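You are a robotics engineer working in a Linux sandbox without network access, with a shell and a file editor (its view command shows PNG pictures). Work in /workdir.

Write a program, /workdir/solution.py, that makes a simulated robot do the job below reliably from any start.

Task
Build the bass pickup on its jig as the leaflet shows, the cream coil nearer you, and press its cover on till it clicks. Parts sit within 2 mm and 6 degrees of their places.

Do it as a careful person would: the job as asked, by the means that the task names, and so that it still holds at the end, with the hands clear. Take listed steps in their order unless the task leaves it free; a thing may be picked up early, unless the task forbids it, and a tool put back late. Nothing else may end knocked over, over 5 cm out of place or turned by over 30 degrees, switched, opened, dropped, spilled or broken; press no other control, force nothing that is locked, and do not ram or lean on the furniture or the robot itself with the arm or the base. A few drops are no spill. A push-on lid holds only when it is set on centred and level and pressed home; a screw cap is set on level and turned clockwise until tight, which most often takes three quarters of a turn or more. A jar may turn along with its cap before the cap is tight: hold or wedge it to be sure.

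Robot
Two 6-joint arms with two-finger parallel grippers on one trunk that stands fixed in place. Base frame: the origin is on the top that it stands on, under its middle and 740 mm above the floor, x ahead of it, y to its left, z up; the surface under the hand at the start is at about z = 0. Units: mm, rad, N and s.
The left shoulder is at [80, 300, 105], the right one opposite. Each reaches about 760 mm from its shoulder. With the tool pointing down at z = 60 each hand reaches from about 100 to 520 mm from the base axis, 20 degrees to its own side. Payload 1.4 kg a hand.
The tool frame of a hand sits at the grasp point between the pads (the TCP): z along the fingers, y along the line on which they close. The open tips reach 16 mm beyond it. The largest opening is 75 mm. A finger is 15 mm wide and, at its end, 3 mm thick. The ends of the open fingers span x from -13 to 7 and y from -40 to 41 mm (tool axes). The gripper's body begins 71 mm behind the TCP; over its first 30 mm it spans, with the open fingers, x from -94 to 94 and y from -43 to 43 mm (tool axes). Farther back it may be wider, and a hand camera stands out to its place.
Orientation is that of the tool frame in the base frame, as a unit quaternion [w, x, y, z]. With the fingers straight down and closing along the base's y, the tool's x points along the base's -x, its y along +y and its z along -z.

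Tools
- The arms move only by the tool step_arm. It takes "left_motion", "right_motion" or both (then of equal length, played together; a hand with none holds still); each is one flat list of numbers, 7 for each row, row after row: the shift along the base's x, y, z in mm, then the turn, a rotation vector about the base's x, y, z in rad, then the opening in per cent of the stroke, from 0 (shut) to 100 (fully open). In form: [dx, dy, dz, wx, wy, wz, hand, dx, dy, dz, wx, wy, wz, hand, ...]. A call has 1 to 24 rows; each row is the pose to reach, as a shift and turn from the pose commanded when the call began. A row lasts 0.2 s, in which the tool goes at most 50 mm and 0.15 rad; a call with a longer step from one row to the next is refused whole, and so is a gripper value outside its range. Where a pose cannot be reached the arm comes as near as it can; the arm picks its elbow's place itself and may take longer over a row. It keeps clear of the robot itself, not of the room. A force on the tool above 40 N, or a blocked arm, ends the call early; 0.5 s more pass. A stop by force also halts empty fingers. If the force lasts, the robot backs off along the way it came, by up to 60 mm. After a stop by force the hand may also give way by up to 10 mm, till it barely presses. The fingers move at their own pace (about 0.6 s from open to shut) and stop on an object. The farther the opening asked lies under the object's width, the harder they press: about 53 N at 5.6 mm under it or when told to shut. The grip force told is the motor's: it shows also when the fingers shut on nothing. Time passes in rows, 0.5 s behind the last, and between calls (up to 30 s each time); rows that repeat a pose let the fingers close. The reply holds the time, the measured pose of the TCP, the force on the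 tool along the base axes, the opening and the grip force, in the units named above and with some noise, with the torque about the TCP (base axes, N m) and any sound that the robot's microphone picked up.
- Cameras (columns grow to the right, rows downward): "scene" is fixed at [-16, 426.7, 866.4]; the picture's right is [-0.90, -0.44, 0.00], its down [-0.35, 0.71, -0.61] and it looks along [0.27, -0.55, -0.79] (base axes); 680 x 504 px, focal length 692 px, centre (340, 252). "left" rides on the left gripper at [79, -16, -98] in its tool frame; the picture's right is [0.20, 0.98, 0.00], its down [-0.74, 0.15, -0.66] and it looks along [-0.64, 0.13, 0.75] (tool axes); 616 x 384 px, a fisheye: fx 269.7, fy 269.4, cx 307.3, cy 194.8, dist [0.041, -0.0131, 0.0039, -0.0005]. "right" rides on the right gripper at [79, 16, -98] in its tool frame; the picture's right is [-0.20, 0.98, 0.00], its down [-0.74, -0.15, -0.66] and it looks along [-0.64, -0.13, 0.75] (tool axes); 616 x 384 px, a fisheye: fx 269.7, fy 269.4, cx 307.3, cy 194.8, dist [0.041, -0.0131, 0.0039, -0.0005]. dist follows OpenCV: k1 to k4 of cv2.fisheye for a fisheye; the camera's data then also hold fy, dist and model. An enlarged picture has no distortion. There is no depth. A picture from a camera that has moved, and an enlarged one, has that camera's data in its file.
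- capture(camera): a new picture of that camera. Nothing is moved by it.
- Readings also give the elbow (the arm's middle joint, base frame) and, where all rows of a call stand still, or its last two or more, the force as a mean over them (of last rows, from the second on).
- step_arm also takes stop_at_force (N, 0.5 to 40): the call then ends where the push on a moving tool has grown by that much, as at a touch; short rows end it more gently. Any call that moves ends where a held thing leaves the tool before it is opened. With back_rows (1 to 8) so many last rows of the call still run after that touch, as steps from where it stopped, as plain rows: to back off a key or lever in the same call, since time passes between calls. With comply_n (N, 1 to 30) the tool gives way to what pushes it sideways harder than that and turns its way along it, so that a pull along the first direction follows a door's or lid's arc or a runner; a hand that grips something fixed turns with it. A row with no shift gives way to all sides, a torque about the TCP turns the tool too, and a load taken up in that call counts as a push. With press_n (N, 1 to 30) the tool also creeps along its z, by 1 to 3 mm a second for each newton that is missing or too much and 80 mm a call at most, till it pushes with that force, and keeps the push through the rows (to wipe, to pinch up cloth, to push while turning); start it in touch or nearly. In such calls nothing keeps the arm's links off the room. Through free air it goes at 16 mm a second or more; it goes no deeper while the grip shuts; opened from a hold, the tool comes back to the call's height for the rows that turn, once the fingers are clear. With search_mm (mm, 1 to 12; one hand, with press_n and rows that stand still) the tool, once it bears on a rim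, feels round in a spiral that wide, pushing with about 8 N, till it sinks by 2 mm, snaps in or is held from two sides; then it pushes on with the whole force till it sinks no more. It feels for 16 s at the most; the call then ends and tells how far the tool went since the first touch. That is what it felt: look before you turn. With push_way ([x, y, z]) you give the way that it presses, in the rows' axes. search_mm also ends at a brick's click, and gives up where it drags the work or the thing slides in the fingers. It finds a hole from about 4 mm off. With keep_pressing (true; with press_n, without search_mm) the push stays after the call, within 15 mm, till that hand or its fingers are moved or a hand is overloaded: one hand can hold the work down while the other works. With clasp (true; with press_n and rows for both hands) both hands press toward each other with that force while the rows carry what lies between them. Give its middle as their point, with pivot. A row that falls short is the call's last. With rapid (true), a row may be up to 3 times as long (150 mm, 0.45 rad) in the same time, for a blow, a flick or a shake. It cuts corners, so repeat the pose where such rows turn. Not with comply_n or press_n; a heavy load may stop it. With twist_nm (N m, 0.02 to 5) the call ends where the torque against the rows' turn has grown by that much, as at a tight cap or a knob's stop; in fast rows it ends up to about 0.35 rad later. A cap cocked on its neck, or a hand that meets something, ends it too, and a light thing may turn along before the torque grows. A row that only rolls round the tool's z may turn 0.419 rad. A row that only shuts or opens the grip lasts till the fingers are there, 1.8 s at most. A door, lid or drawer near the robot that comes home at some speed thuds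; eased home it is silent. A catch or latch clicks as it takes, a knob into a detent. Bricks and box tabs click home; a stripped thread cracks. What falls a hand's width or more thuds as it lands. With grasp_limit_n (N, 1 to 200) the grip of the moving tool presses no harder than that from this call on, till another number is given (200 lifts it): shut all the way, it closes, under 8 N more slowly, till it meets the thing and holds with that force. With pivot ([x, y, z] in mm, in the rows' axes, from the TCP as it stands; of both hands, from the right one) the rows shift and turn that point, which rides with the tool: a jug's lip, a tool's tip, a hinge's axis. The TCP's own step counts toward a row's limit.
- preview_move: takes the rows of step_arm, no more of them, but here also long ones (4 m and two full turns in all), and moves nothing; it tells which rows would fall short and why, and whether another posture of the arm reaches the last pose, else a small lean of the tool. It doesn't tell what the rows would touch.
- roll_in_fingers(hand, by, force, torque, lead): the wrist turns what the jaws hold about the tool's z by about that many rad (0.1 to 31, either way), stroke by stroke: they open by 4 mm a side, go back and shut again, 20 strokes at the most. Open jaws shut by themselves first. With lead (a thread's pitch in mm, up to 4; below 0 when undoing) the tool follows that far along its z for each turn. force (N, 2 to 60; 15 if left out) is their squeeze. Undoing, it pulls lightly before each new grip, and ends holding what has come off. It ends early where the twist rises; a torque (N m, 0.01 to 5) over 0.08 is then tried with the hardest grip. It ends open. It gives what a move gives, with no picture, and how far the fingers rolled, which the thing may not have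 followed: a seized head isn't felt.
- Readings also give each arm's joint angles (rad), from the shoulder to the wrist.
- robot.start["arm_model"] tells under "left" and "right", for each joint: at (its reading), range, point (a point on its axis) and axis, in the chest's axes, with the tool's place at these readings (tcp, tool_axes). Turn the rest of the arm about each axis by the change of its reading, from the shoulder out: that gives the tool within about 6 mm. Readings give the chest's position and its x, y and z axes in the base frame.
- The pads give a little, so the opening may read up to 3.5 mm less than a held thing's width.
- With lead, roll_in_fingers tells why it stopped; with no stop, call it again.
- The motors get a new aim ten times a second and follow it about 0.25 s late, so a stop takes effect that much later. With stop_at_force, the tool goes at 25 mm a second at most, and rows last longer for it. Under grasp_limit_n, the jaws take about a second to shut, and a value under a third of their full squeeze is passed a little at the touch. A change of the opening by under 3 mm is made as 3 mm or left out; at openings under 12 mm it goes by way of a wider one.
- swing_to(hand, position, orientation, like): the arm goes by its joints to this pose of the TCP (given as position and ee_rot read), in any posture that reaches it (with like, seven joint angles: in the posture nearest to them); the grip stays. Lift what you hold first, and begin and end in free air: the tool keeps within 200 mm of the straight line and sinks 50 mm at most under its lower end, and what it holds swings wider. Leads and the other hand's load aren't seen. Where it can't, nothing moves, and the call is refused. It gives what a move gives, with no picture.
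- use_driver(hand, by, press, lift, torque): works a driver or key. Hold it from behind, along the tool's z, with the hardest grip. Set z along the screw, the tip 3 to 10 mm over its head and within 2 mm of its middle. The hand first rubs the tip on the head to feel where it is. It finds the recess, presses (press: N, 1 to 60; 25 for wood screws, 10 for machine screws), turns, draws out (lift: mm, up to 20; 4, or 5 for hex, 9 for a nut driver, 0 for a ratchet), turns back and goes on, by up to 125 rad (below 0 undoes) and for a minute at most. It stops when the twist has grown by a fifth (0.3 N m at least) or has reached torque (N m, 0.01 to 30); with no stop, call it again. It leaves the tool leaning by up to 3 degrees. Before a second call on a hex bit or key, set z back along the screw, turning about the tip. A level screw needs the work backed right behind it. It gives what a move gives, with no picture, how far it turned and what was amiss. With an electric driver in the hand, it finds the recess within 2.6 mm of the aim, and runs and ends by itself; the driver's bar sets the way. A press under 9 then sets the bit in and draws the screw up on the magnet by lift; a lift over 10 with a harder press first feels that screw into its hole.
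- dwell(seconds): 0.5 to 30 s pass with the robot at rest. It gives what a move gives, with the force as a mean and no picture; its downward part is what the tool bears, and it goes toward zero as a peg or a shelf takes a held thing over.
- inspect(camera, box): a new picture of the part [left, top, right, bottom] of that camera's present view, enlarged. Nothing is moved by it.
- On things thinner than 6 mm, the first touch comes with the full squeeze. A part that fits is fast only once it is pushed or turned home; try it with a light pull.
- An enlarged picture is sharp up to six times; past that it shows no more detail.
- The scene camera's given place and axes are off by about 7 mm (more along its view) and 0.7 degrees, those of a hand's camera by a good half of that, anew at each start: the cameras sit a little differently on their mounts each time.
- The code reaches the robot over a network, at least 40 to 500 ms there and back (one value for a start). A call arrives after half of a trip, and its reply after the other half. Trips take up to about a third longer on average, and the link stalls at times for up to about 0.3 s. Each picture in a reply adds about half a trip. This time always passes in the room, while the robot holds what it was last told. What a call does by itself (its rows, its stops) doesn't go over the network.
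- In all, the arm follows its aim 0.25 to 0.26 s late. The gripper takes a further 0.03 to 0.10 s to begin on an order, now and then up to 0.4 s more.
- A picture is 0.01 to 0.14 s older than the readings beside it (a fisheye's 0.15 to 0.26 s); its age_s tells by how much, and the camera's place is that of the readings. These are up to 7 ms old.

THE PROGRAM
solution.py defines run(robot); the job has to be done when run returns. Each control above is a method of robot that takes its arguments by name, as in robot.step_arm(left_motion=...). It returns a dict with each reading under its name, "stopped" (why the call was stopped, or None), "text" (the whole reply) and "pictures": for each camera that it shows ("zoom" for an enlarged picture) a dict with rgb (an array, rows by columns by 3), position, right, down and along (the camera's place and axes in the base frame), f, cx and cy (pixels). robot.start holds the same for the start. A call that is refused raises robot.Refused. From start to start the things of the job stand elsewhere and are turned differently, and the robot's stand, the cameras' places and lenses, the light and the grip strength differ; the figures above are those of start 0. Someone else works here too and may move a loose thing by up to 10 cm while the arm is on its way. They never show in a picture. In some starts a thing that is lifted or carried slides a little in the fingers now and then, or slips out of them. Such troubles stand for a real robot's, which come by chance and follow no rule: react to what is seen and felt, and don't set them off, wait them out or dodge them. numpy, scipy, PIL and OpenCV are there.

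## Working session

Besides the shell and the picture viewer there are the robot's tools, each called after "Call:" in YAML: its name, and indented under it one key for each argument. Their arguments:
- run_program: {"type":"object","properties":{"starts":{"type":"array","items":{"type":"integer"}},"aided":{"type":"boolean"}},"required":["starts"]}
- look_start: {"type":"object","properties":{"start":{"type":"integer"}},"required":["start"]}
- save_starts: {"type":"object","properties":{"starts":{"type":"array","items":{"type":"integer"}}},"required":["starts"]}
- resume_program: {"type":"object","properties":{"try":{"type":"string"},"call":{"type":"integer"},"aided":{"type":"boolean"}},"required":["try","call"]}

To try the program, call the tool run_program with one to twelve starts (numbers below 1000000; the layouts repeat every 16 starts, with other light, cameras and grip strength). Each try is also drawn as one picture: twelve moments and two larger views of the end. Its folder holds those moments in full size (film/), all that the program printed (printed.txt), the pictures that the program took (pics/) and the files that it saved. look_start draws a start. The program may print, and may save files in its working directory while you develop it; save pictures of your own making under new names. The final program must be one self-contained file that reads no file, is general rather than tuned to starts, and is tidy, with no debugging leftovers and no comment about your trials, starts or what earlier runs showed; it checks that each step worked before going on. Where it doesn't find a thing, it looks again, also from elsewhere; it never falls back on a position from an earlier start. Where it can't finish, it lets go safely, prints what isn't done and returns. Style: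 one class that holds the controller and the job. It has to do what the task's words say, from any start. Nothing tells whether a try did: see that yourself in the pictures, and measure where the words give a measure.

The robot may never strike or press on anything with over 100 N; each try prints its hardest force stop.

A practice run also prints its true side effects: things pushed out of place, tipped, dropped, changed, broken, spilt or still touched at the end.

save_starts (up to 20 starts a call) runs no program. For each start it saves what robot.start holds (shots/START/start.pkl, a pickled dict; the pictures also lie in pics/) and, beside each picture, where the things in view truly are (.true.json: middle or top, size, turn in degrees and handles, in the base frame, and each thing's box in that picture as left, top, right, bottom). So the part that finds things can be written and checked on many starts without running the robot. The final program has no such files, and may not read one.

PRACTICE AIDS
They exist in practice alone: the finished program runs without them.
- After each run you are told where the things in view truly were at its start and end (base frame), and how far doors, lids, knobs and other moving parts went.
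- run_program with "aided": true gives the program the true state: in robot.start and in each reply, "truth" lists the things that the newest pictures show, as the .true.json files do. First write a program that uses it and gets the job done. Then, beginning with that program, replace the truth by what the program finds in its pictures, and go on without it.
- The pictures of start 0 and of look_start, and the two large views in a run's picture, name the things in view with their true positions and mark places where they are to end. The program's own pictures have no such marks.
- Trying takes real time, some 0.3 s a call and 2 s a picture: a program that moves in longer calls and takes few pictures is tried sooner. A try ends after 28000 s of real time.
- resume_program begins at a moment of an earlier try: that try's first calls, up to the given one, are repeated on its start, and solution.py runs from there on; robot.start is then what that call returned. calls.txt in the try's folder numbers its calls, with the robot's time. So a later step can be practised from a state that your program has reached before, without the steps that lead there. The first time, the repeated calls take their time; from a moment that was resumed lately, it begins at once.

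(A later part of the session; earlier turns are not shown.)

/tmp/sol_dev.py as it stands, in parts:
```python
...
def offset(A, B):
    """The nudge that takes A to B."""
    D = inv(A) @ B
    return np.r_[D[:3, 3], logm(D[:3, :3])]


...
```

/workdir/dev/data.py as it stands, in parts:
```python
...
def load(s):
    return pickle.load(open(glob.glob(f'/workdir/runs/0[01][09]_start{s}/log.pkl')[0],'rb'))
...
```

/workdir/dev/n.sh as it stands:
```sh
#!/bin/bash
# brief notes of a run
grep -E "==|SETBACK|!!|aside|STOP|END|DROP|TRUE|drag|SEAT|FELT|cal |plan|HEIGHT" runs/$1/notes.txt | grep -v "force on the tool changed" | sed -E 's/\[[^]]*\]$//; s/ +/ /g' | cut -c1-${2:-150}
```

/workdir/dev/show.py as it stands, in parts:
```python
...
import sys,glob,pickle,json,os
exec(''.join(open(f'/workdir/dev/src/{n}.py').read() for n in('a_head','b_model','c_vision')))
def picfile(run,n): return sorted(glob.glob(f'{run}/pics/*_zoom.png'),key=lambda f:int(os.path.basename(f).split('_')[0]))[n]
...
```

View /workdir/v/s.png

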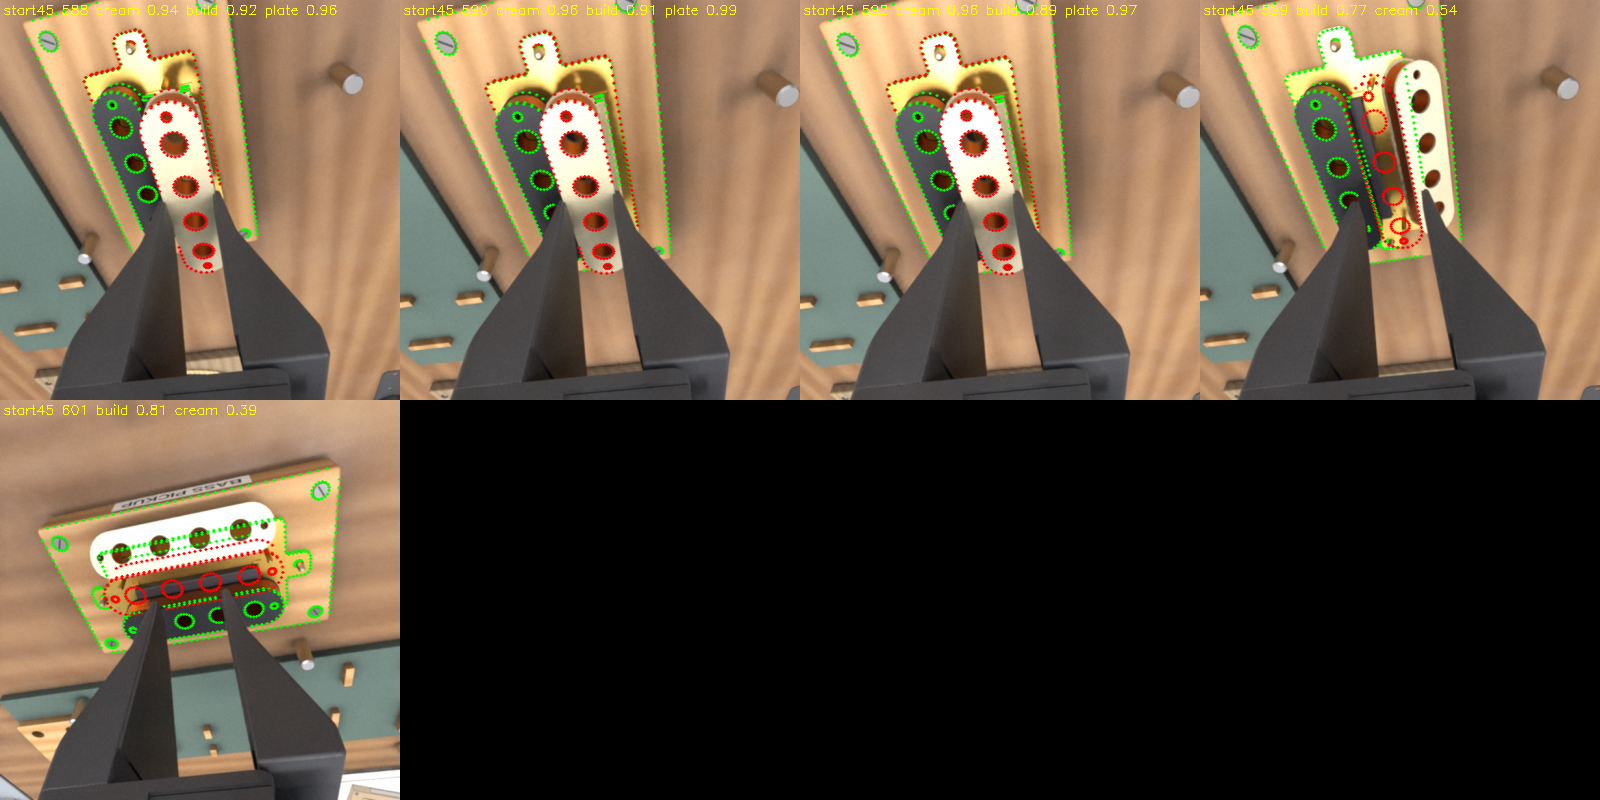

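```bash
cd /workdir; python3 - <<'EOF'
import glob,re,pickle,numpy as np
exec(''.join(open(f'/workdir/dev/src/{n}.py').read() for n in('a_head','b_model','c_vision')))
np.set_printoptions(precision=1,suppress=True,linewidth=200)
for f in sorted(glob.glob('runs/03[3-8]_*/notes.txt')):
    L=None;kind=''
    for l in open(f):
        m=re.match(r'\d+ == (\D+?) \[',l)
        if m: kind=m.group(1)
        m=re.match(r'(\d+) held (\S+) \[(.*?)\] \[(.*?)\]',l)
        if m:
            a=np.array(m.group(4).split(),float)
            if a[2]>max(a[:2])+0.07:
                L=L or pickle.load(open(f.replace('notes.txt','log.pkl'),'rb'))
                r=[r for r in L['rec'] if r['n']==int(m.group(1))]
                if not r: continue
                F=[x for x in r[0]['fits'] if x[0]==r[0]['held']]
                b=max(F,key=lambda x:x[4])
                print(f[5:17],m.group(1),kind,a*100,'kept',m.group(2),offset(b[2],b[3])*[1,1,1,57,57,57],b[5],F[0][5])
EOF
```

```text
033_start170 399 pole [ 41.  78. 100.] kept 1.00 [ 0.4  0.1  3.4  0.1 -0.8  0. ] 23 28
033_start175 303 cream coil [ 64.  65. 100.] kept 1.00 [-0.8 -0.1  2.1 -0.  -0.4  0.5] 159 159
033_start175 336 pole [25. 57. 85.] kept 0.85 [ 1.6 -0.   2.3  0.2 -5.6  0. ] 23 28
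033_start175 364 pole [ 67.  64. 100.] kept 1.00 [-1.5 -0.1  2.5  0.1 -0.3 -0. ] 28 27
035_start176 243 black coil [63. 66. 92.] kept 0.92 [-1.  -0.   1.9 -0.   0.4 -0.3] 143 143
035_start176 307 cream coil [ 56.  82. 100.] kept 1.00 [ 0.4  0.   1.7 -0.2 -0.1  0.2] 158 158
035_start176 413 pole [71. 56. 94.] kept 0.94 [-1.2  0.1  3.2 -0.1 -0.4  0. ] 27 27
035_start179 91 magnet [ 79.  82. 100.] kept 1.00 [ 1.   0.   4.2 -0.1 -0.   0.1] 39 41
035_start179 409 pole [44. 51. 99.] kept 0.99 [-2.3  0.   4.  -0.2  5.4  0. ] 21 21
035_start179 412 pole [ 82.  43. 100.] kept 0.82 [ 1.8  0.  -2.2 -0.  -4.9 -0. ] 25 25
035_start179 500 pole [ 75.  82. 100.] kept 1.00 [ 0.9  0.1 -2.   0.   0.7 -0. ] 31 29
035_start181 152 magnet [55. 58. 94.] kept 0.94 [ 1.2  0.   2.3 -0.  -1.  -0.1] 39 40
035_start181 162 magnet [60. 39. 87.] kept 0.87 [-0.8  0.   1.3 -0.1  0.9  0.1] 39 39
035_start181 357 cream coil [ 64.  65. 100.] kept 1.00 [-1.6  0.   1.4 -0.1 -0.5  0.3] 160 160
035_start181 494 pole [ 79.  47. 100.] kept 1.00 [-1.6 -0.1  2.2  0.  -0.4 -0. ] 26 26
035_start181 535 pole [66. 52. 81.] kept 0.66 [ 0.2 -0.  -1.6  0.1 -0.3 -0. ] 21 20
035_start183 64 plate [22. 48. 98.] kept 0.98 [ 1.  -0.1  1.7 -0.3 -0.5 -0. ] 144 145
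035_start183 105 magnet [77. 77. 97.] kept 0.77 [-0.4  0.1  1.1 -0.1  0.1 -0.2] 43 43
035_start183 122 magnet [ 63.  71. 100.] kept 1.00 [-0.1  0.   0.5 -0.1  1.6  0.1] 43 43
035_start183 389 pole [ 14.  82. 100.] kept 1.00 [ 0.1  0.1  1.5  0.1 -0.1  0. ] 28 30
035_start183 445 pole [ 23.  81. 100.] kept 1.00 [-0.5 -0.1  2.1  0.1 -0.1 -0. ] 27 28
035_start189 86 magnet [80. 75. 88.] kept 0.80 [-0.4  0.   1.2 -0.  -0.2 -0.1] 41 42
035_start189 266 cream coil [57. 63. 99.] kept 0.99 [-0.5  0.1  1.8 -0.2 -0.3 -0. ] 158 158
035_start189 328 pole [ 35.  59. 100.] kept 1.00 [-0.9 -0.1  2.8  0.1  0.1 -0. ] 28 32
035_start189 372 pole [19. 65. 91.] kept 0.91 [ 1.7  0.   2.  -0.2 -8.1  0. ] 26 28
035_start189 374 pole [76. 57. 89.] kept 0.76 [ 0.3  0.   3.8 -0.1 -1.5  0. ] 33 32
035_start189 376 pole [78. 65. 86.] kept 0.78 [ 0.4  0.   1.7 -0.1 -1.4  0. ] 32 32
035_start189 413 pole [74. 68. 93.] kept 0.74 [ 1.4  0.   2.  -0.  -5.8 -0. ] 24 30
035_start189 430 pole [72. 66. 99.] kept 0.99 [-0.8 -0.1  3.8  0.  -0.3  0. ] 29 34
035_start191 408 cream coil [70. 70. 99.] kept 0.99 [-0.8 -0.1  2.2 -0.1 -0.3  0.5] 156 159
035_start191 436 pole [57. 55. 86.] kept 0.86 [-0.4 -0.  -0.3  0.1 -0.5 -0. ] 27 26
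035_start191 469 pole [61. 49. 70.] kept 0.61 [ 1.2 -0.   1.9  0.1 -6.3  0. ] 20 24
035_start191 485 pole [80. 72. 95.] kept 0.80 [ 1.4  0.1 -1.7  0.1 -0.6 -0. ] 27 28
036_start177 104 magnet [80. 80. 94.] kept 0.80 [-0.5  0.1  1.1 -0.1  0.2 -0.2] 42 42
036_start177 123 magnet [ 56.  77. 100.] kept 1.00 [-0.7  0.1  1.4 -0.3  3.3  0. ] 42 42
036_start177 296 cream coil [66. 66. 99.] kept 0.99 [-1.9  0.   2.1 -0.3 -0.3  0.1] 158 159
036_start178 434 pole [ 77.  49. 100.] kept 1.00 [-1.5 -0.1  2.4 -0.1  0.6 -0. ] 30 29
036_start178 456 pole [65. 65. 94.] kept 0.94 [-1.  -0.1  2.2 -0.1  0.2  0. ] 29 30
036_start180 67 plate [76. 79. 88.] kept 0.76 [ 0.8 -0.1  0.7  0.2 -0.9 -0. ] 156 156
036_start180 92 magnet [ 82.  78. 100.] kept 0.82 [-0.4 -0.1  0.6  0.1 -1.2  0. ] 41 41
036_start180 100 magnet [ 79.  76. 100.] kept 1.00 [ 0.1 -0.   0.6  0.1 -1.1 -0.1] 41 41
036_start180 232 spacer [ 71.  70. 100.] kept 1.00 [ 0.7  0.   3.8 -0.  -2.   0. ] 34 36
036_start180 299 cream coil [ 61.  60. 100.] kept 1.00 [ 0.3  0.   2.4 -0.3 -0.3  0. ] 158 160
036_start180 376 pole [38. 57. 86.] kept 0.86 [-1.2 -0.   4.   0.2 -0.7 -0. ] 31 33
036_start180 380 pole [83. 36. 91.] kept 0.83 [-0.8 -0.   0.4  0.   1.   0. ] 31 30
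036_start182 61 plate [41. 61. 81.] kept 0.81 [-0.6 -0.1  2.   0.1  0.5  0.1] 155 156
036_start184 61 plate [77. 76. 99.] kept 0.99 [-0.2 -0.1  1.   0.1 -0.3  0.3] 146 149
036_start184 139 magnet [82. 69. 91.] kept 0.82 [-0.8 -0.   2.8  0.1 -0.7  0.1] 41 41
036_start184 141 magnet [82. 80. 99.] kept 0.82 [-0.7  0.   2.5  0.  -0.9  0.1] 41 41
036_start184 275 cream coil [ 67.  72. 100.] kept 1.00 [-0.9 -0.1  2.3 -0.   0.   0.2] 159 160
036_start184 396 pole [82. 75. 96.] kept 0.82 [ 0.7  0.   3.7 -0.3 -5.3 -0. ] 28 30
036_start184 436 pole [38. 60. 98.] kept 0.98 [-0.2  0.   3.9 -0.1 -0.6 -0. ] 24 29
036_start185 62 plate [75. 79. 99.] kept 0.99 [-1.  -0.1  0.8 -0.3 -0.3 -0. ] 150 152
036_start185 100 magnet [70. 77. 96.] kept 0.96 [ 1.2  0.1  3.6 -0.1 -0.4 -0.1] 36 39
036_start185 164 magnet [74. 76. 94.] kept 0.94 [-0.3 -0.   1.6  0.1  0.3 -0.1] 41 42
036_start185 355 cream coil [57. 74. 99.] kept 0.99 [-0.8  0.1  1.7 -0.1 -0.2  0. ] 157 161
036_start185 367 cream coil [68. 63. 85.] kept 0.68 [-0.2  0.2  2.2 -0.8 -0.3 -0. ] 159 159
036_start185 369 cream coil [67. 57. 87.] kept 0.67 [-0.5  0.1  2.1 -0.5 -0.2  0.3] 159 159
036_start185 371 cream coil [65. 68. 88.] kept 0.88 [-0.8  0.1  2.2 -0.6 -0.1  0.3] 159 160
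036_start185 397 pole [83. 64. 91.] kept 0.83 [-0.5 -0.   0.5  0.   0.4 -0. ] 30 28
036_start185 509 pole [57. 68. 92.] kept 0.92 [-0.7 -0.   1.7  0.  -0.5  0. ] 31 34
036_start187 173 magnet [82. 50. 94.] kept 0.82 [-0.3  0.1  0.5 -0.2  0.4 -0. ] 41 40
036_start187 202 spacer [ 41.  51. 100.] kept 1.00 [ 0.6  0.   4.1 -0.  -0.8  0. ] 32 34
036_start187 382 cream coil [80. 81. 99.] kept 0.80 [-0.6  0.1  0.9 -0.4 -1.1  0.1] 145 148
036_start187 580 cover [79. 79. 89.] kept 0.79 [-0.7 -0.1  1.  -0.2  0.4  0. ] 218 219
036_start187 582 cover [83. 83. 90.] kept 0.83 [-0.5 -0.   0.5 -0.1  0.4  0.1] 218 219
036_start188 317 pole [71. 82. 89.] kept 0.82 [-0.6 -0.  -0.   0.2 -0.2  0. ] 30 30
036_start188 405 pole [79. 66. 89.] kept 0.79 [-0.8  0.   1.5 -0.1  0.2 -0. ] 26 27
036_start188 490 pole [ 16.  78. 100.] kept 1.00 [ 0.1  0.   3.7  0.  -0.4  0. ] 24 31
036_start190 63 plate [51. 76. 99.] kept 0.99 [ 1.  -0.1  1.3  0.1  0.1  0.3] 147 146
036_start190 119 magnet [ 55.  79. 100.] kept 1.00 [-0.1 -0.   0.5 -0.   2.2  0. ] 41 41
036_start190 187 spacer [ 30.  55. 100.] kept 1.00 [ 0.2  0.   3.5 -0.1 -1.5 -0. ] 32 34
036_start190 472 pole [ 79.  80. 100.] kept 1.00 [-1.1 -0.1  2.2 -0.1 -0.6 -0. ] 28 27
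037_start32/ 309 spacer [62. 61. 92.] kept 0.92 [ 0.  -0.1  1.   0.1 -0.4  0.1] 34 34
037_start33/ 184 magnet [58. 55. 79.] kept 0.79 [-0.4  0.   1.3 -0.1 -1.1 -0.1] 41 41
037_start33/ 367 cream coil [76. 75. 99.] kept 0.99 [-1.   0.   1.5 -0.2 -0.1  0.1] 158 158
037_start38/ 60 plate [42. 44. 98.] kept 0.98 [-0.6 -0.1  2.3  0.2 -0.2 -0. ] 151 155
037_start40/ 63 plate [74. 75. 98.] kept 0.98 [ 0.1 -0.1  0.9  0.1 -0.3  0.2] 144 144
037_start40/ 92 magnet [55. 83. 93.] kept 0.83 [-0.9 -0.   0.3  0.  -0.9 -0.1] 42 40
037_start40/ 186 magnet [78. 79. 99.] kept 0.99 [-0.6  0.1  1.7 -0.2  0.2  0. ] 41 41
037_start40/ 362 cream coil [56. 54. 99.] kept 0.99 [-1.4  0.1  3.  -0.2 -0.2  0.1] 158 160
037_start40/ 404 cream coil [64. 69. 99.] kept 0.99 [-0.9  0.   1.7 -0.3 -0.3  0.2] 158 160
037_start40/ 539 pole [35. 76. 84.] kept 0.76 [-0.4 -0.   1.4 -0.  -0.8 -0. ] 33 35
037_start40/ 543 pole [72. 47. 82.] kept 0.72 [-0.2  0.   0.1  0.1  0.1 -0. ] 34 34
037_start42/ 138 magnet [76. 75. 96.] kept 0.96 [-0.2  0.   1.2  0.1  1.1  0.1] 35 36
037_start42/ 182 magnet [63. 58. 81.] kept 0.63 [ 0.2  0.1 -2.4 -0.2 -5.9  0.1] 43 52
037_start42/ 585 cream coil [71. 80. 99.] kept 0.99 [-0.7  0.1  1.8 -0.3 -1.1 -0. ] 155 155
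037_start42/ 751 pole [ 83.  47. 100.] kept 0.83 [-1.1 -0.1  1.9 -0.1 -0.1 -0. ] 30 31
038_start33/ 456 spacer [ 7. 47. 77.] kept 0.77 [-0.1  0.  -2.3 -0.  -0.7 -0. ] 34 34
038_start33/ 565 cream coil [68. 63. 98.] kept 0.98 [-1.4  0.1  1.8 -0.3  0.  -0.2] 155 158
038_start33/ 626 pole [ 19.  63. 100.] kept 1.00 [-0.   0.   3.9  0.1  0.2 -0. ] 26 31
038_start33/ 833 pole [ 80.  43. 100.] kept 0.80 [-0.7  0.1  1.1 -0.2 -0.  -0. ] 25 25
038_start34/ 451 cream coil [74. 77. 98.] kept 0.98 [-1.6  0.   1.8 -0.   0.1  0.4] 160 161
038_start34/ 492 cream coil [56. 63. 97.] kept 0.97 [-1.9 -0.1  1.2  0.1 -0.4 -0.2] 158 160
038_start34/ 627 pole [51. 74. 83.] kept 0.74 [ 0.7 -0.   2.5  0.2  0.1 -0. ] 29 32
038_start38/ 216 spacer [70. 74. 84.] kept 0.70 [-0.7 -0.1  2.1  0.1 -0.3  0.1] 34 34
038_start38/ 652 pole [ 42.  73. 100.] kept 1.00 [-1.3 -0.1  4.   0.  -0.3 -0. ] 27 30
038_start38/ 710 pole [ 62.  42. 100.] kept 1.00 [ 0.5  0.   1.5 -0.2  1.4 -0. ] 19 22
038_start41/ 286 cream coil [78. 75. 96.] kept 0.78 [-1.   0.1  1.8 -0.  -0.1  0.1] 160 160
038_start41/ 537 pole [29. 76. 84.] kept 0.76 [-0.7 -0.1  0.7  0.1 -0.4 -0. ] 29 30
038_start41/ 622 pole [ 49.  38. 100.] kept 1.00 [ 0.3  0.  -0.4 -0.1  0.3  0. ] 18 21
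038_start45/ 60 plate [45. 52. 98.] kept 0.98 [-0.6 -0.1  1.4 -0.7 -0.1  0.4] 145 146
038_start45/ 88 magnet [63. 79. 88.] kept 0.79 [-0.4  0.  -0.4 -0.  -1.1 -0.1] 42 42
038_start45/ 334 spacer [23. 47. 96.] kept 0.96 [ 0.6 -0.   2.5  0.1 -1.1  0.1] 34 34
038_start45/ 588 cream coil [78. 80. 94.] kept 0.78 [-1.2  0.1  1.4 -0.4  1.2 -0.1] 159 159
038_start45/ 590 cream coil [80. 82. 96.] kept 0.80 [-1.   0.1  1.5 -0.4  0.2 -0.1] 159 159
038_start45/ 592 cream coil [78. 74. 96.] kept 0.78 [-0.9  0.1  1.4 -0.4 -0.2 -0.1] 158 159
038_start45/ 594 cream coil [83. 79. 96.] kept 0.83 [-0.8  0.1  1.3 -0.4 -0.3 -0.1] 158 158
038_start46/ 94 plate [61. 70. 99.] kept 0.99 [ 0.6 -0.1  0.9  0.1 -0.1  0.3] 145 143
038_start46/ 163 magnet [57. 60. 76.] kept 0.57 [-0.1  0.   4.3 -0.1 -5.9 -0. ] 39 41
038_start46/ 729 cream coil [82. 81. 97.] kept 0.82 [-1.4  0.1  1.3 -0.1 -0.3 -0.1] 157 157
038_start46/ 971 pole [39. 75. 90.] kept 0.75 [-0.1 -0.   1.9 -0.2 -0.5 -0. ] 30 32
038_start46/ 1183 pole [ 11.  78. 100.] kept 1.00 [ 0.4 -0.1  4.2 -0.  -0.9 -0. ] 23 31
```

```bash
cd /workdir; python3 - <<'EOF'
import glob,re,collections,numpy as np
H=collections.defaultdict(list);A=collections.defaultdict(list)
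for f in sorted(glob.glob('runs/03[3-8]_*/notes.txt')):
    kind='';aim=None
    for l in open(f):
        m=re.match(r'\d+ == (\D+?) \[',l)
        if m: kind=m.group(1).replace(' on its side','')
        m=re.match(r'\d+ aim \[.*\] (\S+)',l)
        if m: aim=float(m.group(1))
        m=re.match(r'\d+ HEIGHT (\S+) (\S+)',l)
        if m: H[kind].append(float(m.group(1)));A[kind].append(aim)
for k in H:
    print(k,len(H[k]),'aim pct',np.percentile(A[k],[50,80,95,100]).round(2))
    if k not in('pole',): print('  ',np.sort(H[k]).round(1).tolist())
EOF
grep -v "None stops so far" runs/038_start38/notes.txt | grep -B22 -A3 -E "black coil does not show|pole is not felt" | cut -c1-140;  grep -v "None stops so far" runs/038_start41/notes.txt | awk '$1>=313 && $1<=357' | grep -vE "found|doubts|border|mat " | cut -c1-150
```

```text
plate 27 aim pct [0.55 0.89 1.34 1.39]
   [-0.0, 0.3, 0.3, 0.3, 0.4, 0.4, 0.4, 0.4, 0.5, 0.6, 0.6, 0.7, 0.8, 0.8, 0.8, 0.9, 1.1, 1.2, 1.5, 1.7, 1.7, 1.8, 1.9, 2.0, 2.4, 2.7, 2.9]
magnet 39 aim pct [0.5  0.76 0.95 1.2 ]
   [-1.5, -1.2, -1.0, -0.8, -0.7, -0.7, -0.7, -0.5, -0.4, -0.3, -0.3, -0.3, -0.2, -0.2, -0.1, -0.1, -0.1, -0.1, -0.1, -0.0, 0.0, 0.1, 0.1, 0.2, 0.4, 0.4, 0.5, 0.5, 0.5, 0.5, 0.6, 0.7, 0.8, 0.9, 1.2, 1.3, 1.4, 1.9, 2.9]
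spacer 61 aim pct [0.62 0.91 1.13 1.46]
   [-1.2, -1.1, -1.0, -0.9, -0.8, -0.8, -0.8, -0.8, -0.8, -0.8, -0.7, -0.6, -0.6, -0.6, -0.6, -0.6, -0.6, -0.6, -0.6, -0.6, -0.5, -0.5, -0.5, -0.5, -0.5, -0.5, -0.4, -0.4, -0.3, -0.3, -0.2, -0.2, -0.2, -0.1, -0.1, -0.1, -0.1, -0.1, -0.0, 0.0, 0.0, 0.0, 0.1, 0.1, 0.2, 0.2, 0.2, 0.3, 0.3, 0.3, 0.3, 0.5, 0.5, 0.5, 0.7, 0.7, 0.9, 1.1, 1.1, 1.4, 2.2]
black coil 43 aim pct [0.64 0.9  1.05 1.25]
   [-0.5, -0.3, -0.1, -0.0, 0.0, 0.0, 0.0, 0.0, 0.1, 0.1, 0.2, 0.3, 0.3, 0.3, 0.3, 0.4, 0.4, 0.5, 0.5, 0.5, 0.6, 0.6, 0.6, 0.7, 0.8, 0.9, 1.0, 5.4, 5.5, 5.6, 5.7, 5.7, 5.8, 5.9, 5.9, 6.0, 6.0, 6.1, 6.1, 6.2, 6.7, 6.7, 6.9]
cream coil 30 aim pct [0.56 0.81 1.13 1.65]
   [1.0, 1.2, 1.8, 2.4, 2.5, 2.6, 3.1, 3.1, 3.1, 3.1, 3.1, 3.1, 3.4, 3.5, 3.5, 3.5, 3.6, 3.7, 3.7, 3.8, 4.2, 4.3, 4.3, 4.3, 4.8, 4.8, 5.7, 6.4, 6.4, 6.7]
pole 194 aim pct [0.81 1.11 1.31 1.78]
cover 23 aim pct [0.56 0.76 1.14 1.36]
   [1.3, 1.6, 1.6, 1.7, 1.7, 1.8, 1.9, 2.0, 2.1, 2.2, 2.4, 2.5, 2.6, 2.7, 3.5, 3.9, 4.3, 4.3, 4.7, 4.9, 6.4, 8.4, 15.8]
307 aim [-1.85 -0.78 36.9  -0.29  3.55  0.24] 4.32
309 held 0.92 [ 2.13 -0.    0.    0.   -0.03  0.01] [0.81 0.92 0.  ]
309 aim [2.53 0.74 6.29 0.4  0.15 0.31] 2.14
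311 held 0.92 [ 0.02  0.   -0.   -0.   -0.03  0.01] [0.92 0.   0.  ]
311 aim [ 0.48 -0.35  6.56 -0.13 -0.11 -0.02] 0.38
314   touch 2 22.17 [-0.6 -0.6  2.5]
318   touch 0 21.32 [0.9 0.2 6.9]
318 HEIGHT -0.46 0.80 [0.9 0.2 6.9]
324 SEAT [ 0.58  0.23  0.3   0.34  0.02 -0.13] 0.58 0.33 [0.98 0.98 0.97 0.93 0.92 0.92 0.92 0.92 0.98 0.98 0.97 0.97]
324 == black coil [319.86  40.65   1.86] 1.03 756.00
324 plan 0.07 1.03 88.04 38 0.00 0 0.00
326 track 1.00 0.29 4.97
328 track 0.99 0.25 4.64
330 down [0.88 0.88 1.21] [ 1.1  1.2 -0.2]
331 grip 20.50 29.60
331 grasp [ 0.    1.51  0.    0.31 -0.    0.03]
333 held 0.97 [-0.3   0.06  0.01 -0.09 -0.21 -0.21] [0.97 0.   0.  ]
335 held 0.96 [ 0.01  0.01 -0.02  0.11 -0.03 -0.  ] [0.96 0.   0.  ]
335 aim [ 0.2   1.32 30.13  0.05  0.55 -0.23] 1.32
336 DROP black coil [ 285.4  -129.28   37.15] 0
336 SETBACK at seat the black coil slipped out of the fingers
341 SEAT [-0.09  0.73  3.01 -0.07 -0.51 -0.14] 0.84 3.41 [0.28 0.3  0.29 0.3 ]
341 SETBACK the black coil does not show in its seat 
366 mat 8020.08 268 [ 422. -128.]
366 border [ 1.   -0.02  0.  ] 565.62 248.44
366 border [ 0. -1.  0.] 409.54 382.81
--
492 at [-1.81  0.47  2.05  0.2  -0.56  0.05] [ 0.1 -1.1  3.3]
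492 HEIGHT 2.06 9.33 [ 0.1 -1.1  3.3]
495 SEAT [-0.2   0.02  0.34 -0.   -0.13 -0.  ] 0.20 0.35 [0.95 0.5  0.28 0.45]
495 == pole [217. -88.   0.] 0.00 1180.20
495 plan 2.23 0.00 0.00 25.50 3.25 0 0.00
497 track 0.90 0.01 0.02
499 track 0.98 0.02 1.36
501 down [0.06 1.09 0.18] [-0.7 -0.7  1.3]
502 grip 8.30 38.50
502 grasp [-0.   -0.96  0.    0.03  0.   -0.01]
504 held 1.00 [ 0.28 -0.02  0.08  0.18  0.2   0.  ] [1. 0. 0.]
506 held 1.00 [-0.02  0.01  0.03  0.09  0.11 -0.  ] [1. 0. 0.]
506 aim [ 0.86  0.95 35.22  0.11 -0.47 -0.44] 1.07
507 DROP pole [ 284.09 -140.     45.74] 0
507 SETBACK at seat the pole slipped out of the fingers
510 SEAT [-0.02 -0.04 -1.5   0.02 -0.01  0.  ] 0.04 1.50 [0.63 0.35 0.3  0.3 ]
517   touch 1 17.63 [-1.5  0.1  5. ]
517 jig -0.09
523   touch 2 38.76 [-1.1 -0.6  4.5]
524 press 8 [0.3  2.56 5.64] [0.  0.8 7.3]
526   touch 1 38.76 [-1.2 -0.8  3.8]
526 FELT -5.04
527 SETBACK the pole is not felt in its seat 
553 mat 8011.39 268 [ 422. -128.]
553 border [ 1.   -0.02  0.  ] 565.62 248.31
553 border [ 0. -1.  0.] 410.54 369.04
313 TRUE cream coil [267.  33.   7.] [ 0. 13.] 180.00
313 == cream coil [269.63  35.66   2.45] 0.50 599.00
313 plan 1.70 0.50 -0.19 38 3.15 0 0.00
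315 track 0.92 0.25 2.95
317 track 0.99 0.07 2.38
321   touch 2 13.96 [-0.3 -1.   1.5]
321 felt -1.53 [-0.3 -1.   1.5]
325 down [0.83 0.71 0.45] [-0.9 -1.9  0. ]
326 grip 20.50 31.10
326 grasp [ 0.   -1.52  0.   -0.43  0.    0.04]
328 held 0.92 [ 0.2  -0.16  0.37  0.33 -0.47 -0.1 ] [0.92 0.9  0.  ]
330 held 0.95 [-0.08 -0.03  0.15 -0.15 -0.01  0.02] [0.95 0.   0.  ]
330 aim [-0.19  1.27 29.43 -0.59  0.21 -0.47] 1.32
332 held 0.95 [-0.08 -0.01  0.11 -0.14  0.08 -0.02] [0.95 0.   0.  ]
332 aim [ 0.37 -0.78 11.29 -0.62 -0.05  0.44] 1.26
334 held 0.96 [-0.09 -0.01  0.12 -0.12  0.09 -0.01] [0.96 0.   0.  ]
334 aim [ 0.49 -0.78 10.43  0.16  0.18  0.06] 0.93
336 at [ 0.03 -0.15  3.12 -0.07 -0.22  0.46] [ 0.3 -0.2  3.3]
336 HEIGHT 3.12 4.90 [ 0.3 -0.2  3.3]
341 SEAT [ 0.65 -0.32  1.19  0.58  0.01  0.17] 0.68 1.31 [0.99 0.98 0.97 0.91]
348   touch 1 18.42 [1.3 0.7 4.2]
348 jig 0.65
353   touch 1 38.74 [ 0.8 -0.3  3.6]
354 press 8 [2.8  1.36 0.76] [0.4 1.6 9.1]
356   touch 1 38.64 [-0.6 -0.9  4.2]
356 FELT -0.87
357 == pole [337.9 -19.9   0. ] 0.00 713.90
357 plan 1.73 0.00 0.00 25.50 3.25 0 0.00
```

```bash
cd /workdir; dev/n.sh 038_start46 130 | grep -v "None stops" | grep -v "^[0-9]* plan" | awk '$1>250 && $1<720' | head -70; python3 dev/show.py 038_41 -s400 -raw 341 367 372 453 471 489 546 610 633 | head
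```

```text
274 TRUE spacer [ 387. -100. 18.] [15. 21.] -90.00
274 TRUE spacer [ 209. -133. 28.] [20. 35.] -62.00
274 == spacer on its side [ 387.76 -102.21 11.45] 2.08 530.50
332 HEIGHT -0.13 0.80 
338 SEAT [0.58 0.25 0.1 1.17 0.15 0.11] 0.58 0.24 
338 == spacer on its side [392.28 -96.04 6.28] 0.68 669.20
340 SETBACK the spacer on its side is not where it was seen 
366 TRUE spacer [ 237. -133. 23.] [20. 26.] -90.00
366 TRUE spacer [ 208. -133. 28.] [20. 35.] -63.00
366 == spacer [ 235.39 -133.96 20.4 ] 0.35 714.80
404 HEIGHT 0.17 0.80 
410 SEAT [ 3.19 0.79 1.73 0.16 -0.63 0.13] 3.19 2.11 
410 SETBACK the spacer is not home 
410 == spacer [ 196.82 -135.68 21.83] 0.66 821.50
445 HEIGHT -0.79 0.80 
451 SEAT [ 0.36 0.32 0.37 0.51 -0.13 -0.12] 0.40 0.47 
451 == black coil [ 84.19 -59.64 1.63] 0.31 898.60
465 DROP black coil [140.01 -97.41 53.27] 0
465 SETBACK the black coil slipped out of the fingers 
490 TRUE black coil [127. -86. 7.] [ 0. 13.] -151.00
490 == black coil [125.48 -85.9 1.68] 0.27 952.90
509 HEIGHT 5.72 4.90 
517 HEIGHT 5.41 4.90 
523 HEIGHT 6.21 4.90 
531 HEIGHT 5.74 4.90 
532 SETBACK the black coil does not go into its seat 
541 == black coil [124. -86.06 2.25] 0.36 1069.80
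561 HEIGHT 6.08 4.90 
567 HEIGHT 5.90 4.90 
575 HEIGHT 5.50 4.90 
581 HEIGHT 5.84 4.90 
582 SETBACK the black coil does not go into its seat 
590 == black coil [123. -88.56 2.95] 1.06 1150.60
608 HEIGHT 6.01 4.90 
616 HEIGHT 6.90 4.90 
624 HEIGHT 6.70 4.90 
632 HEIGHT 5.58 4.90 
633 SETBACK the black coil does not go into its seat 
668 TRUE black coil [125. -89. 7.] [ 0. 13.] -152.00
668 == black coil [123.78 -88.75 1.57] 0.34 1277.90
683 HEIGHT 5.89 4.90 
691 HEIGHT 6.08 4.90 
699 HEIGHT 6.02 4.90 
707 HEIGHT 0.70 4.90 
713 SEAT [ 0.22 -0.27 0.29 -3.61 0.1 0.14] 0.39 1.07 
713 == cream coil [237.39 20.73 3.21] 0.42 1380.20
```

View /workdir/v/s.png

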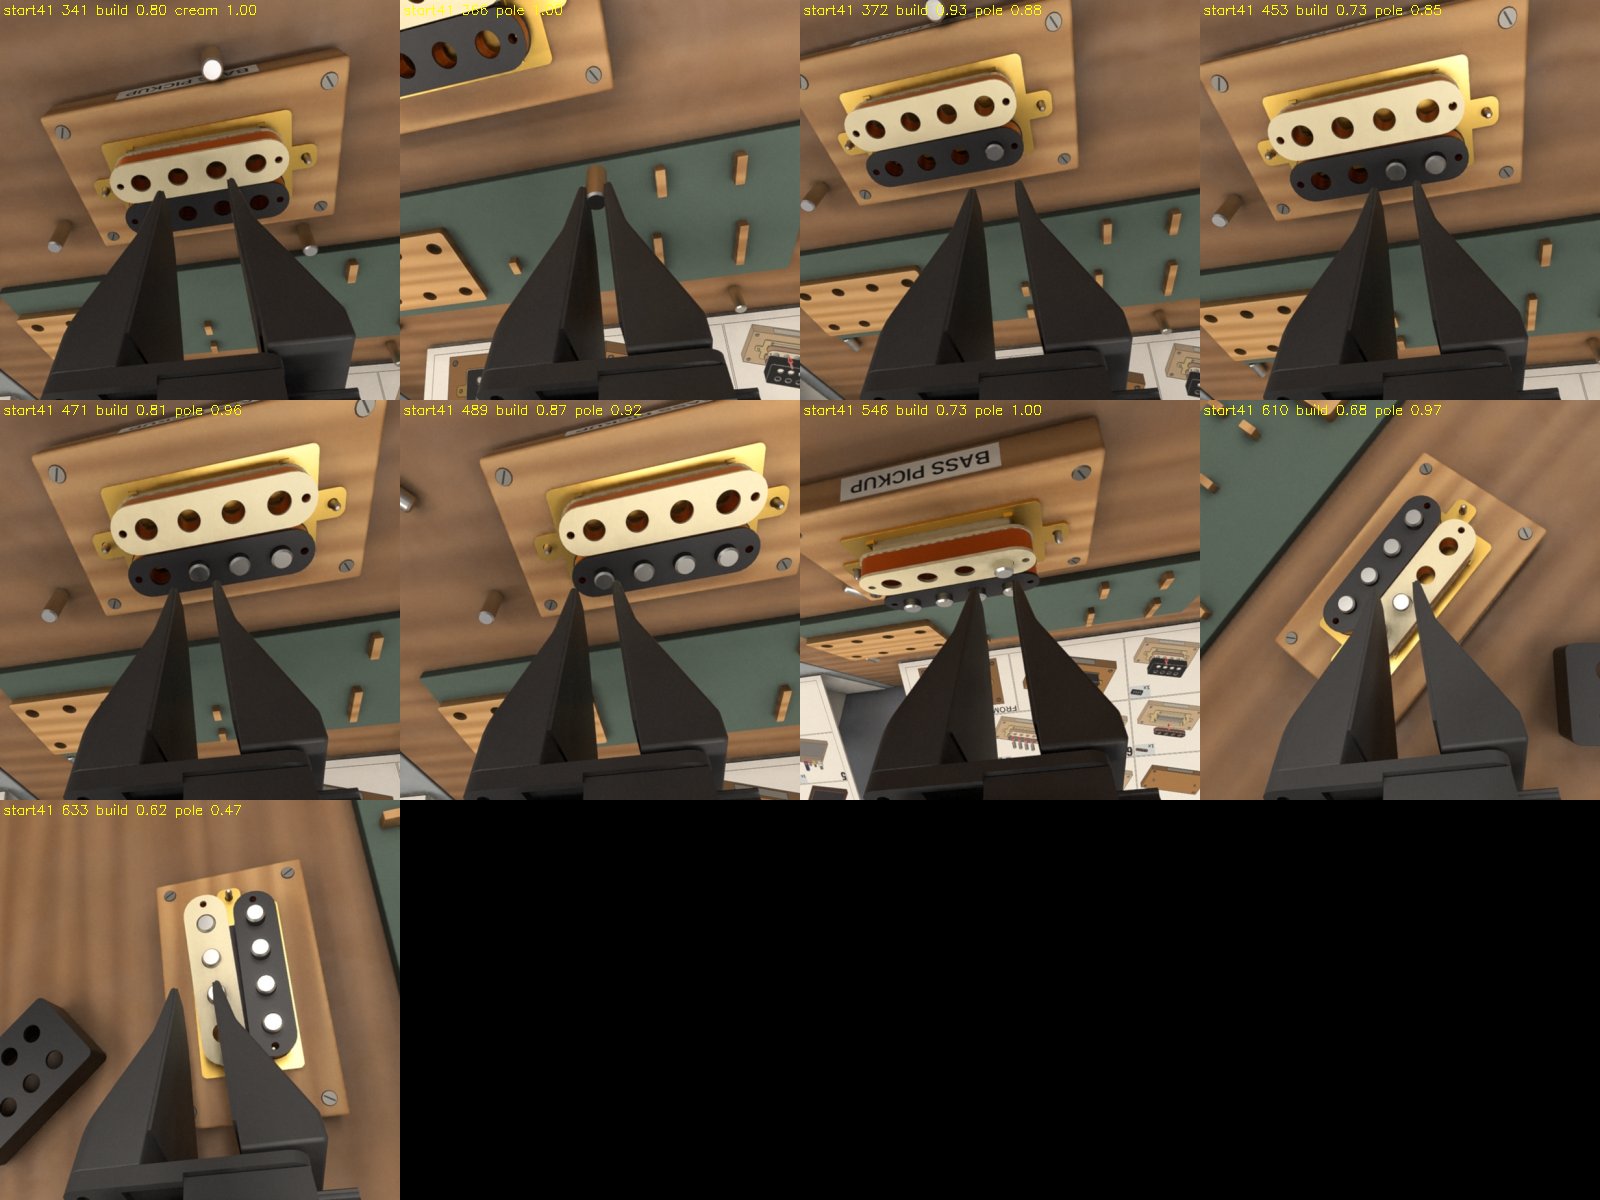

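```bash
cd /workdir; grep -v "None stops so far" runs/038_start41/notes.txt | awk '$1>=524 && $1<=650' | grep -vE "found|doubts|border|mat " | cut -c1-150 | head -70; python3 dev/show.py 038_41 -s520 537 539 541 546 601 603
```

```text
524 TRUE pole 493,-265,5 228,-212,5 317,-168,5 506,68,12
524 == pole [510.9  68.1   0. ] 0.00 1064.60
524 plan 10.72 32.00 30.00 25.50 6.50 0 0.00
526 track 0.82 0.00 0.05
528 track 0.93 0.01 2.10
530 down [0.41 0.69 2.88] [-2.5 -2.9  0.7]
531 down [ 0.   -0.94 -3.44] [2.9 2.4 0.7]
532 down [1.81 1.69 1.99] [ 2.5  2.2 -0.1]
533 down [-0.17  0.55  2.37] [-1.9 -2.2  0.3]
534 down [-0.55 -1.92 -1.81] [0.9 0.4 0.5]
535 grip 8.40 35.50
535 grasp [ 0.    1.43  0.    0.05 -0.    0.27]
537 held 0.76 [ 1.09 -0.02 -0.02  0.02 -0.03  0.  ] [0.29 0.76 0.84]
539 held 0.91 [-0.19 -0.07 -0.06  0.11 -0.03  0.  ] [0.91 0.9  0.  ]
539 aim [-2.1  -1.18 32.31  0.07  0.81  0.93] 2.34
541 held 0.95 [-0.05 -0.03 -0.    0.05 -0.01  0.  ] [0.95 0.   0.  ]
541 aim [ 0.36  0.3  24.5   0.15 -0.23 -0.3 ] 0.34
543 !! None the right tool went since the first touch: [-0.6, -0.8, -0.1]
543 at [ 0.86 -0.69  5.93  0.61 -1.64 -1.35] [-1.  -1.2  3.5]
543 HEIGHT 5.93 12.58 [-1.  -1.2  3.5]
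546 SEAT [ 0.02 -0.    0.38  0.04 -0.   -0.  ] 0.02 0.38 [1.   0.39 0.38 0.21]
546 == pole [ 219.41 -219.39    4.75] 90.00 1131.20
548 preview every row is in reach
548 plan 0.57 0.00 45.00 25.50 0 0 0.00
549 preview every row is in reach
550 preview every row is in reach
552 track 0.83 90.00 4.76
555 down [-0.37 -0.77 -0.03] [ 0.2  0.9 -0.1]
557   touch 1 -0.67 [0.7 1.9 4.4]
557 bench -1.03
558 grip 8.40 38.90
558 grasp [ 0.    0.16  0.    0.04  0.   -0.08]
558 aside [-140.1  -157.9     4.75] 90.00
560 preview right hand would fall short: row 5, 6, 7, 8, 9, 10, 11, 12, 13, 14 (row 5: the arm would meet the robot's body; short by 22.0 mm and 0.122
561 preview right hand would fall short: row 6, 7, 8, 9, 10, 11, 12, 13, 14 (row 6: the arm would meet the robot's body; short by 8.0 mm and 0.017 rad
562 preview every row is in reach
569   touch 4 -17.26 [-0.5 -0.6  0.4]
570 !! None heard: thud, thud
572 plan 21.56 42.00 90.00 25.50 11.92 0 0.00
574 track 0.11 90.00 4.76
574 SETBACK the pole is not where it was seen 
574 == pole [ 307.51 -173.9     4.75] 90.00 1179.40
575 preview right hand would fall short: row 5, 6, 7, 8, 9, 10, 11, 12, 13, 14 (row 5: the arm would meet the robot's body; short by 147.0 mm and 0.38
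576 preview right hand would fall short: row 9, 10 (row 9: the arm would meet the robot's body; short by 112.0 mm and 0.279 rad; another posture of th
577 preview every row is in reach
577 plan 23.32 42.00 30.00 17.50 11.92 0 0.00
578 preview right hand would fall short: row 5, 6, 7, 8, 9, 10, 11, 12, 13, 14 (row 5: the arm would meet the robot's body; short by 136.0 mm and 0.29
579 preview right hand would fall short: row 5, 6, 7, 8, 9, 10, 11, 12, 13, 14 (row 5: the arm would meet the robot's body; short by 131.0 mm and 0.57
580 preview every row is in reach
581 preview right hand would fall short: row 5, 6, 7, 8, 9, 10, 11, 12, 13, 14 (row 5: the arm would meet the robot's body; short by 136.0 mm and 0.29
582 preview right hand would fall short: row 5, 6, 7, 8, 9, 10, 11, 12, 13, 14 (row 5: the arm would meet the robot's body; short by 131.0 mm and 0.57
583 preview every row is in reach
585 track 0.66 90.00 4.75
589 !! stopped in row 2 (right hand): the force on the tool changed by as much as was asked; the commanded pose now lies on the row's line, as far alo
589 down [ 0.5  -0.51  5.33] [ 0.2  0.4 -1.6]
590 down [ 0.26 -1.1   1.01] [-0.5  0.2  1.6]
595   touch 4 7.05 [ 0.9 -0.4  0.5]
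595 bench 2.96
596 grip 8.10 37.80
596 grasp [-0.    0.95  0.   -0.2   0.    0.36]
598 held 0.81 [-2.64  0.01 -0.01 -0.08  0.02 -0.  ] [0.15 0.81 0.52]
599 preview every row is in reach
601 held 0.97 [-0.11 -0.01  0.02  0.07 -0.03  0.  ] [0.97 0.   0.  ]
601 aim [ 2.83  0.81 32.94 -0.2  -0.76 -0.64] 2.44
603 held 0.95 [-0.04  0.01  0.01  0.01  0.04 -0.  ] [0.95 0.   0.  ]
603 aim [-2.37 -0.25 24.24  0.23  0.87  0.15] 2.06
605 held 0.88 [-0.02  0.01  0.    0.05  0.05 -0.  ] [0.88 0.42 0.  ]
605 aim [-0.39 -0.27 23.7   0.05  0.05  0.15] 0.64
607 !! stopped in row 2 (right hand): it sank and bears again, or is held from two sides; the commanded pose is now the measured one the right tool we
607 at [-0.81 -0.28  7.99  0.38  1.13  1.01] [-1.   0.4  2.1]
```

View /workdir/v/s.png

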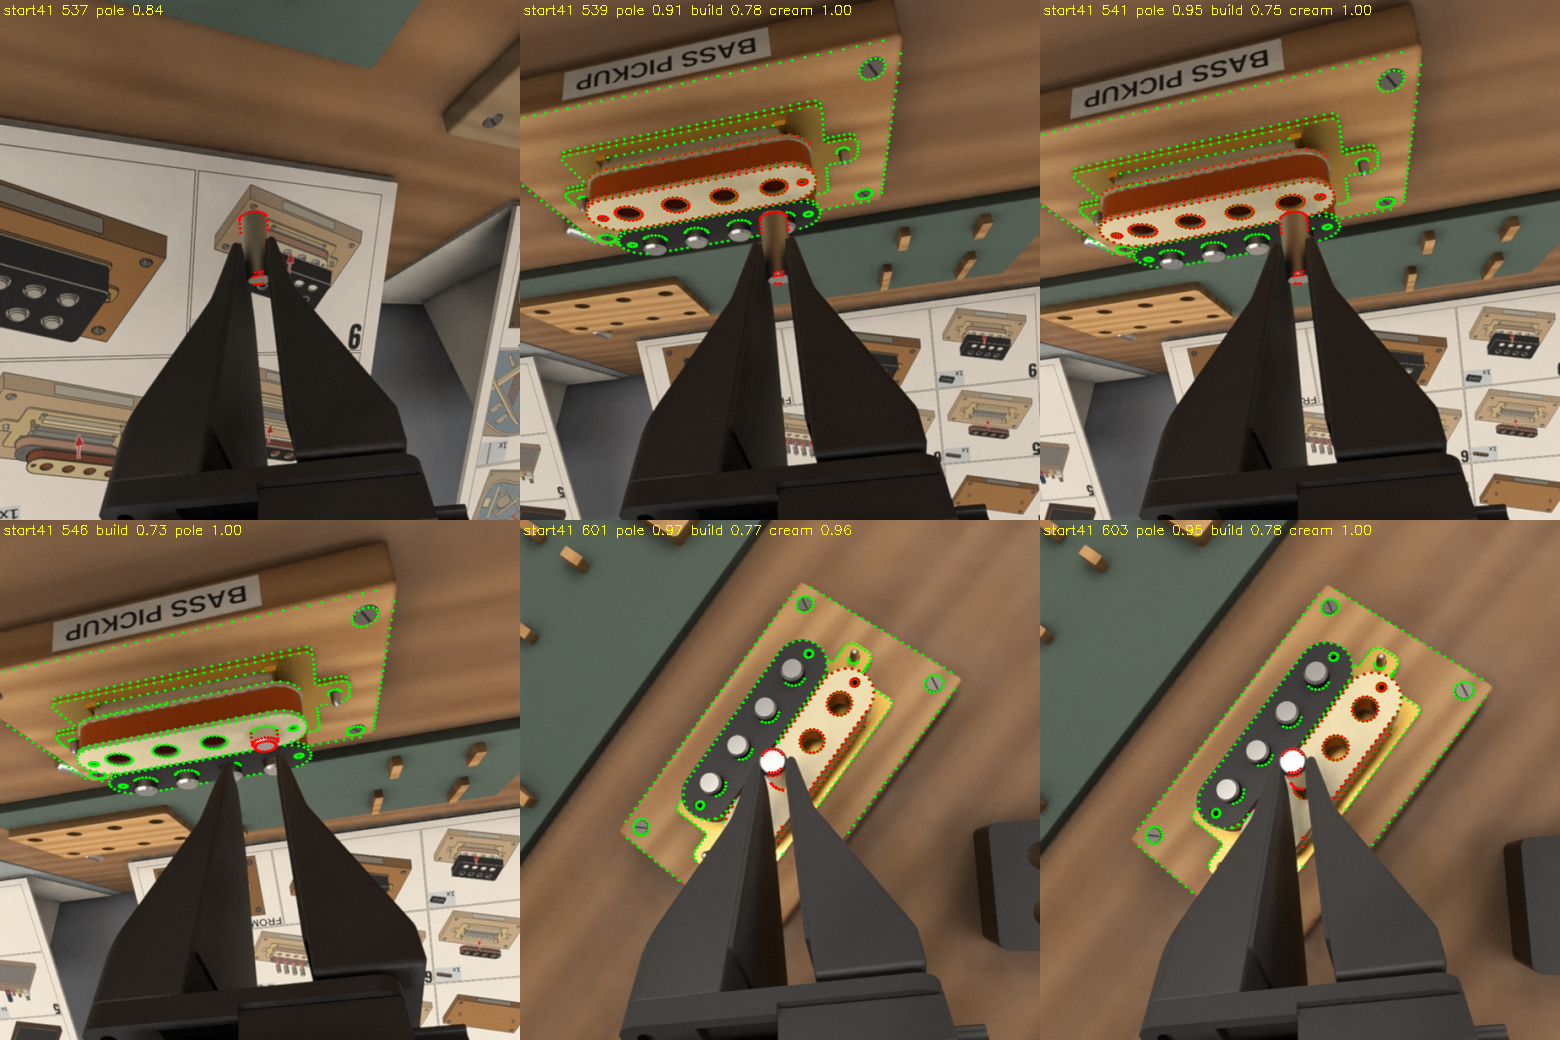

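```bash
cd /workdir; grep -v "None stops so far" runs/038_start41/notes.txt | awk '$1>=605 && $1<=652' | grep -vE "found|doubts|border|mat " | cut -c1-250 | head -70; python3 dev/show.py 038_41 -s520 605 610 624 626 628 633
```

```text
605 held 0.88 [-0.02  0.01  0.    0.05  0.05 -0.  ] [0.88 0.42 0.  ]
605 aim [-0.39 -0.27 23.7   0.05  0.05  0.15] 0.64
607 !! stopped in row 2 (right hand): it sank and bears again, or is held from two sides; the commanded pose is now the measured one the right tool went since the first touch: [0.0, 0.3, -10.7] / stopped in row 2 (right hand): it sank and bears again
607 at [-0.81 -0.28  7.99  0.38  1.13  1.01] [-1.   0.4  2.1]
607 HEIGHT 7.98 15.50 [-1.   0.4  2.1]
610 SEAT [-0.39  0.04 -0.35 -0.01 -0.22  0.  ] 0.39 0.37 [0.97 0.6  0.27 0.12]
610 == pole [ 480.9  -265.9     4.75] 90.00 1232.40
611 plan 25.67 35.00 -0.00 25.50 10.83 0 0.00
613 track 0.89 90.00 4.75
617 down [ 1.03  0.42 -0.63] [0.8 0.3 0.8]
619   touch 1 2.89 [2.8 0.8 1.6]
619 bench -0.67
620 grip 8.10 40.80
620 grasp [ 0.    0.07  0.    0.4   0.   -0.01]
622 held 1.00 [ 0.29  0.02 -0.41 -0.06  0.28  0.  ] [0.49 0.38 1.  ]
624 held 0.98 [-0.03  0.05 -0.01 -0.18  0.05 -0.  ] [0.98 0.   0.  ]
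624 aim [ 2.64 -0.6  37.95  0.06 -0.04 -0.19] 2.45
626 held 1.00 [ 0.02  0.    0.   -0.02 -0.03 -0.  ] [1. 0. 0.]
626 aim [-1.39  0.98 22.14 -0.06 -0.06 -0.06] 1.47
628 held 1.00 [-0.01  0.01 -0.    0.    0.01  0.  ] [1. 0. 0.]
628 aim [ 0.01 -0.39 23.32  0.   -0.05 -0.01] 0.27
630 !! None the right tool went since the first touch: [-2.2, -4.5, -0.3]
630 at [ 2.83 -2.26 11.71  1.74  2.13  1.06] [2.7 2.9 1.3]
630 HEIGHT 11.73 15.50 [2.7 2.9 1.3]
633 SEAT [-0.04  0.04  0.67 -0.02 -0.02  0.  ] 0.04 0.67 [0.47 0.33 0.43 0.1 ]
642   touch 1 18.22 [0.6 1.  6.5]
642 jig 0.57
647   touch 1 44.05 [0.3 1.6 3.7]
648 press 8 [1.58 0.85 0.55] [0.9 2.5 9.5]
650   touch 1 43.95 [-0.3  1.1  4.5]
650 FELT -0.48
```

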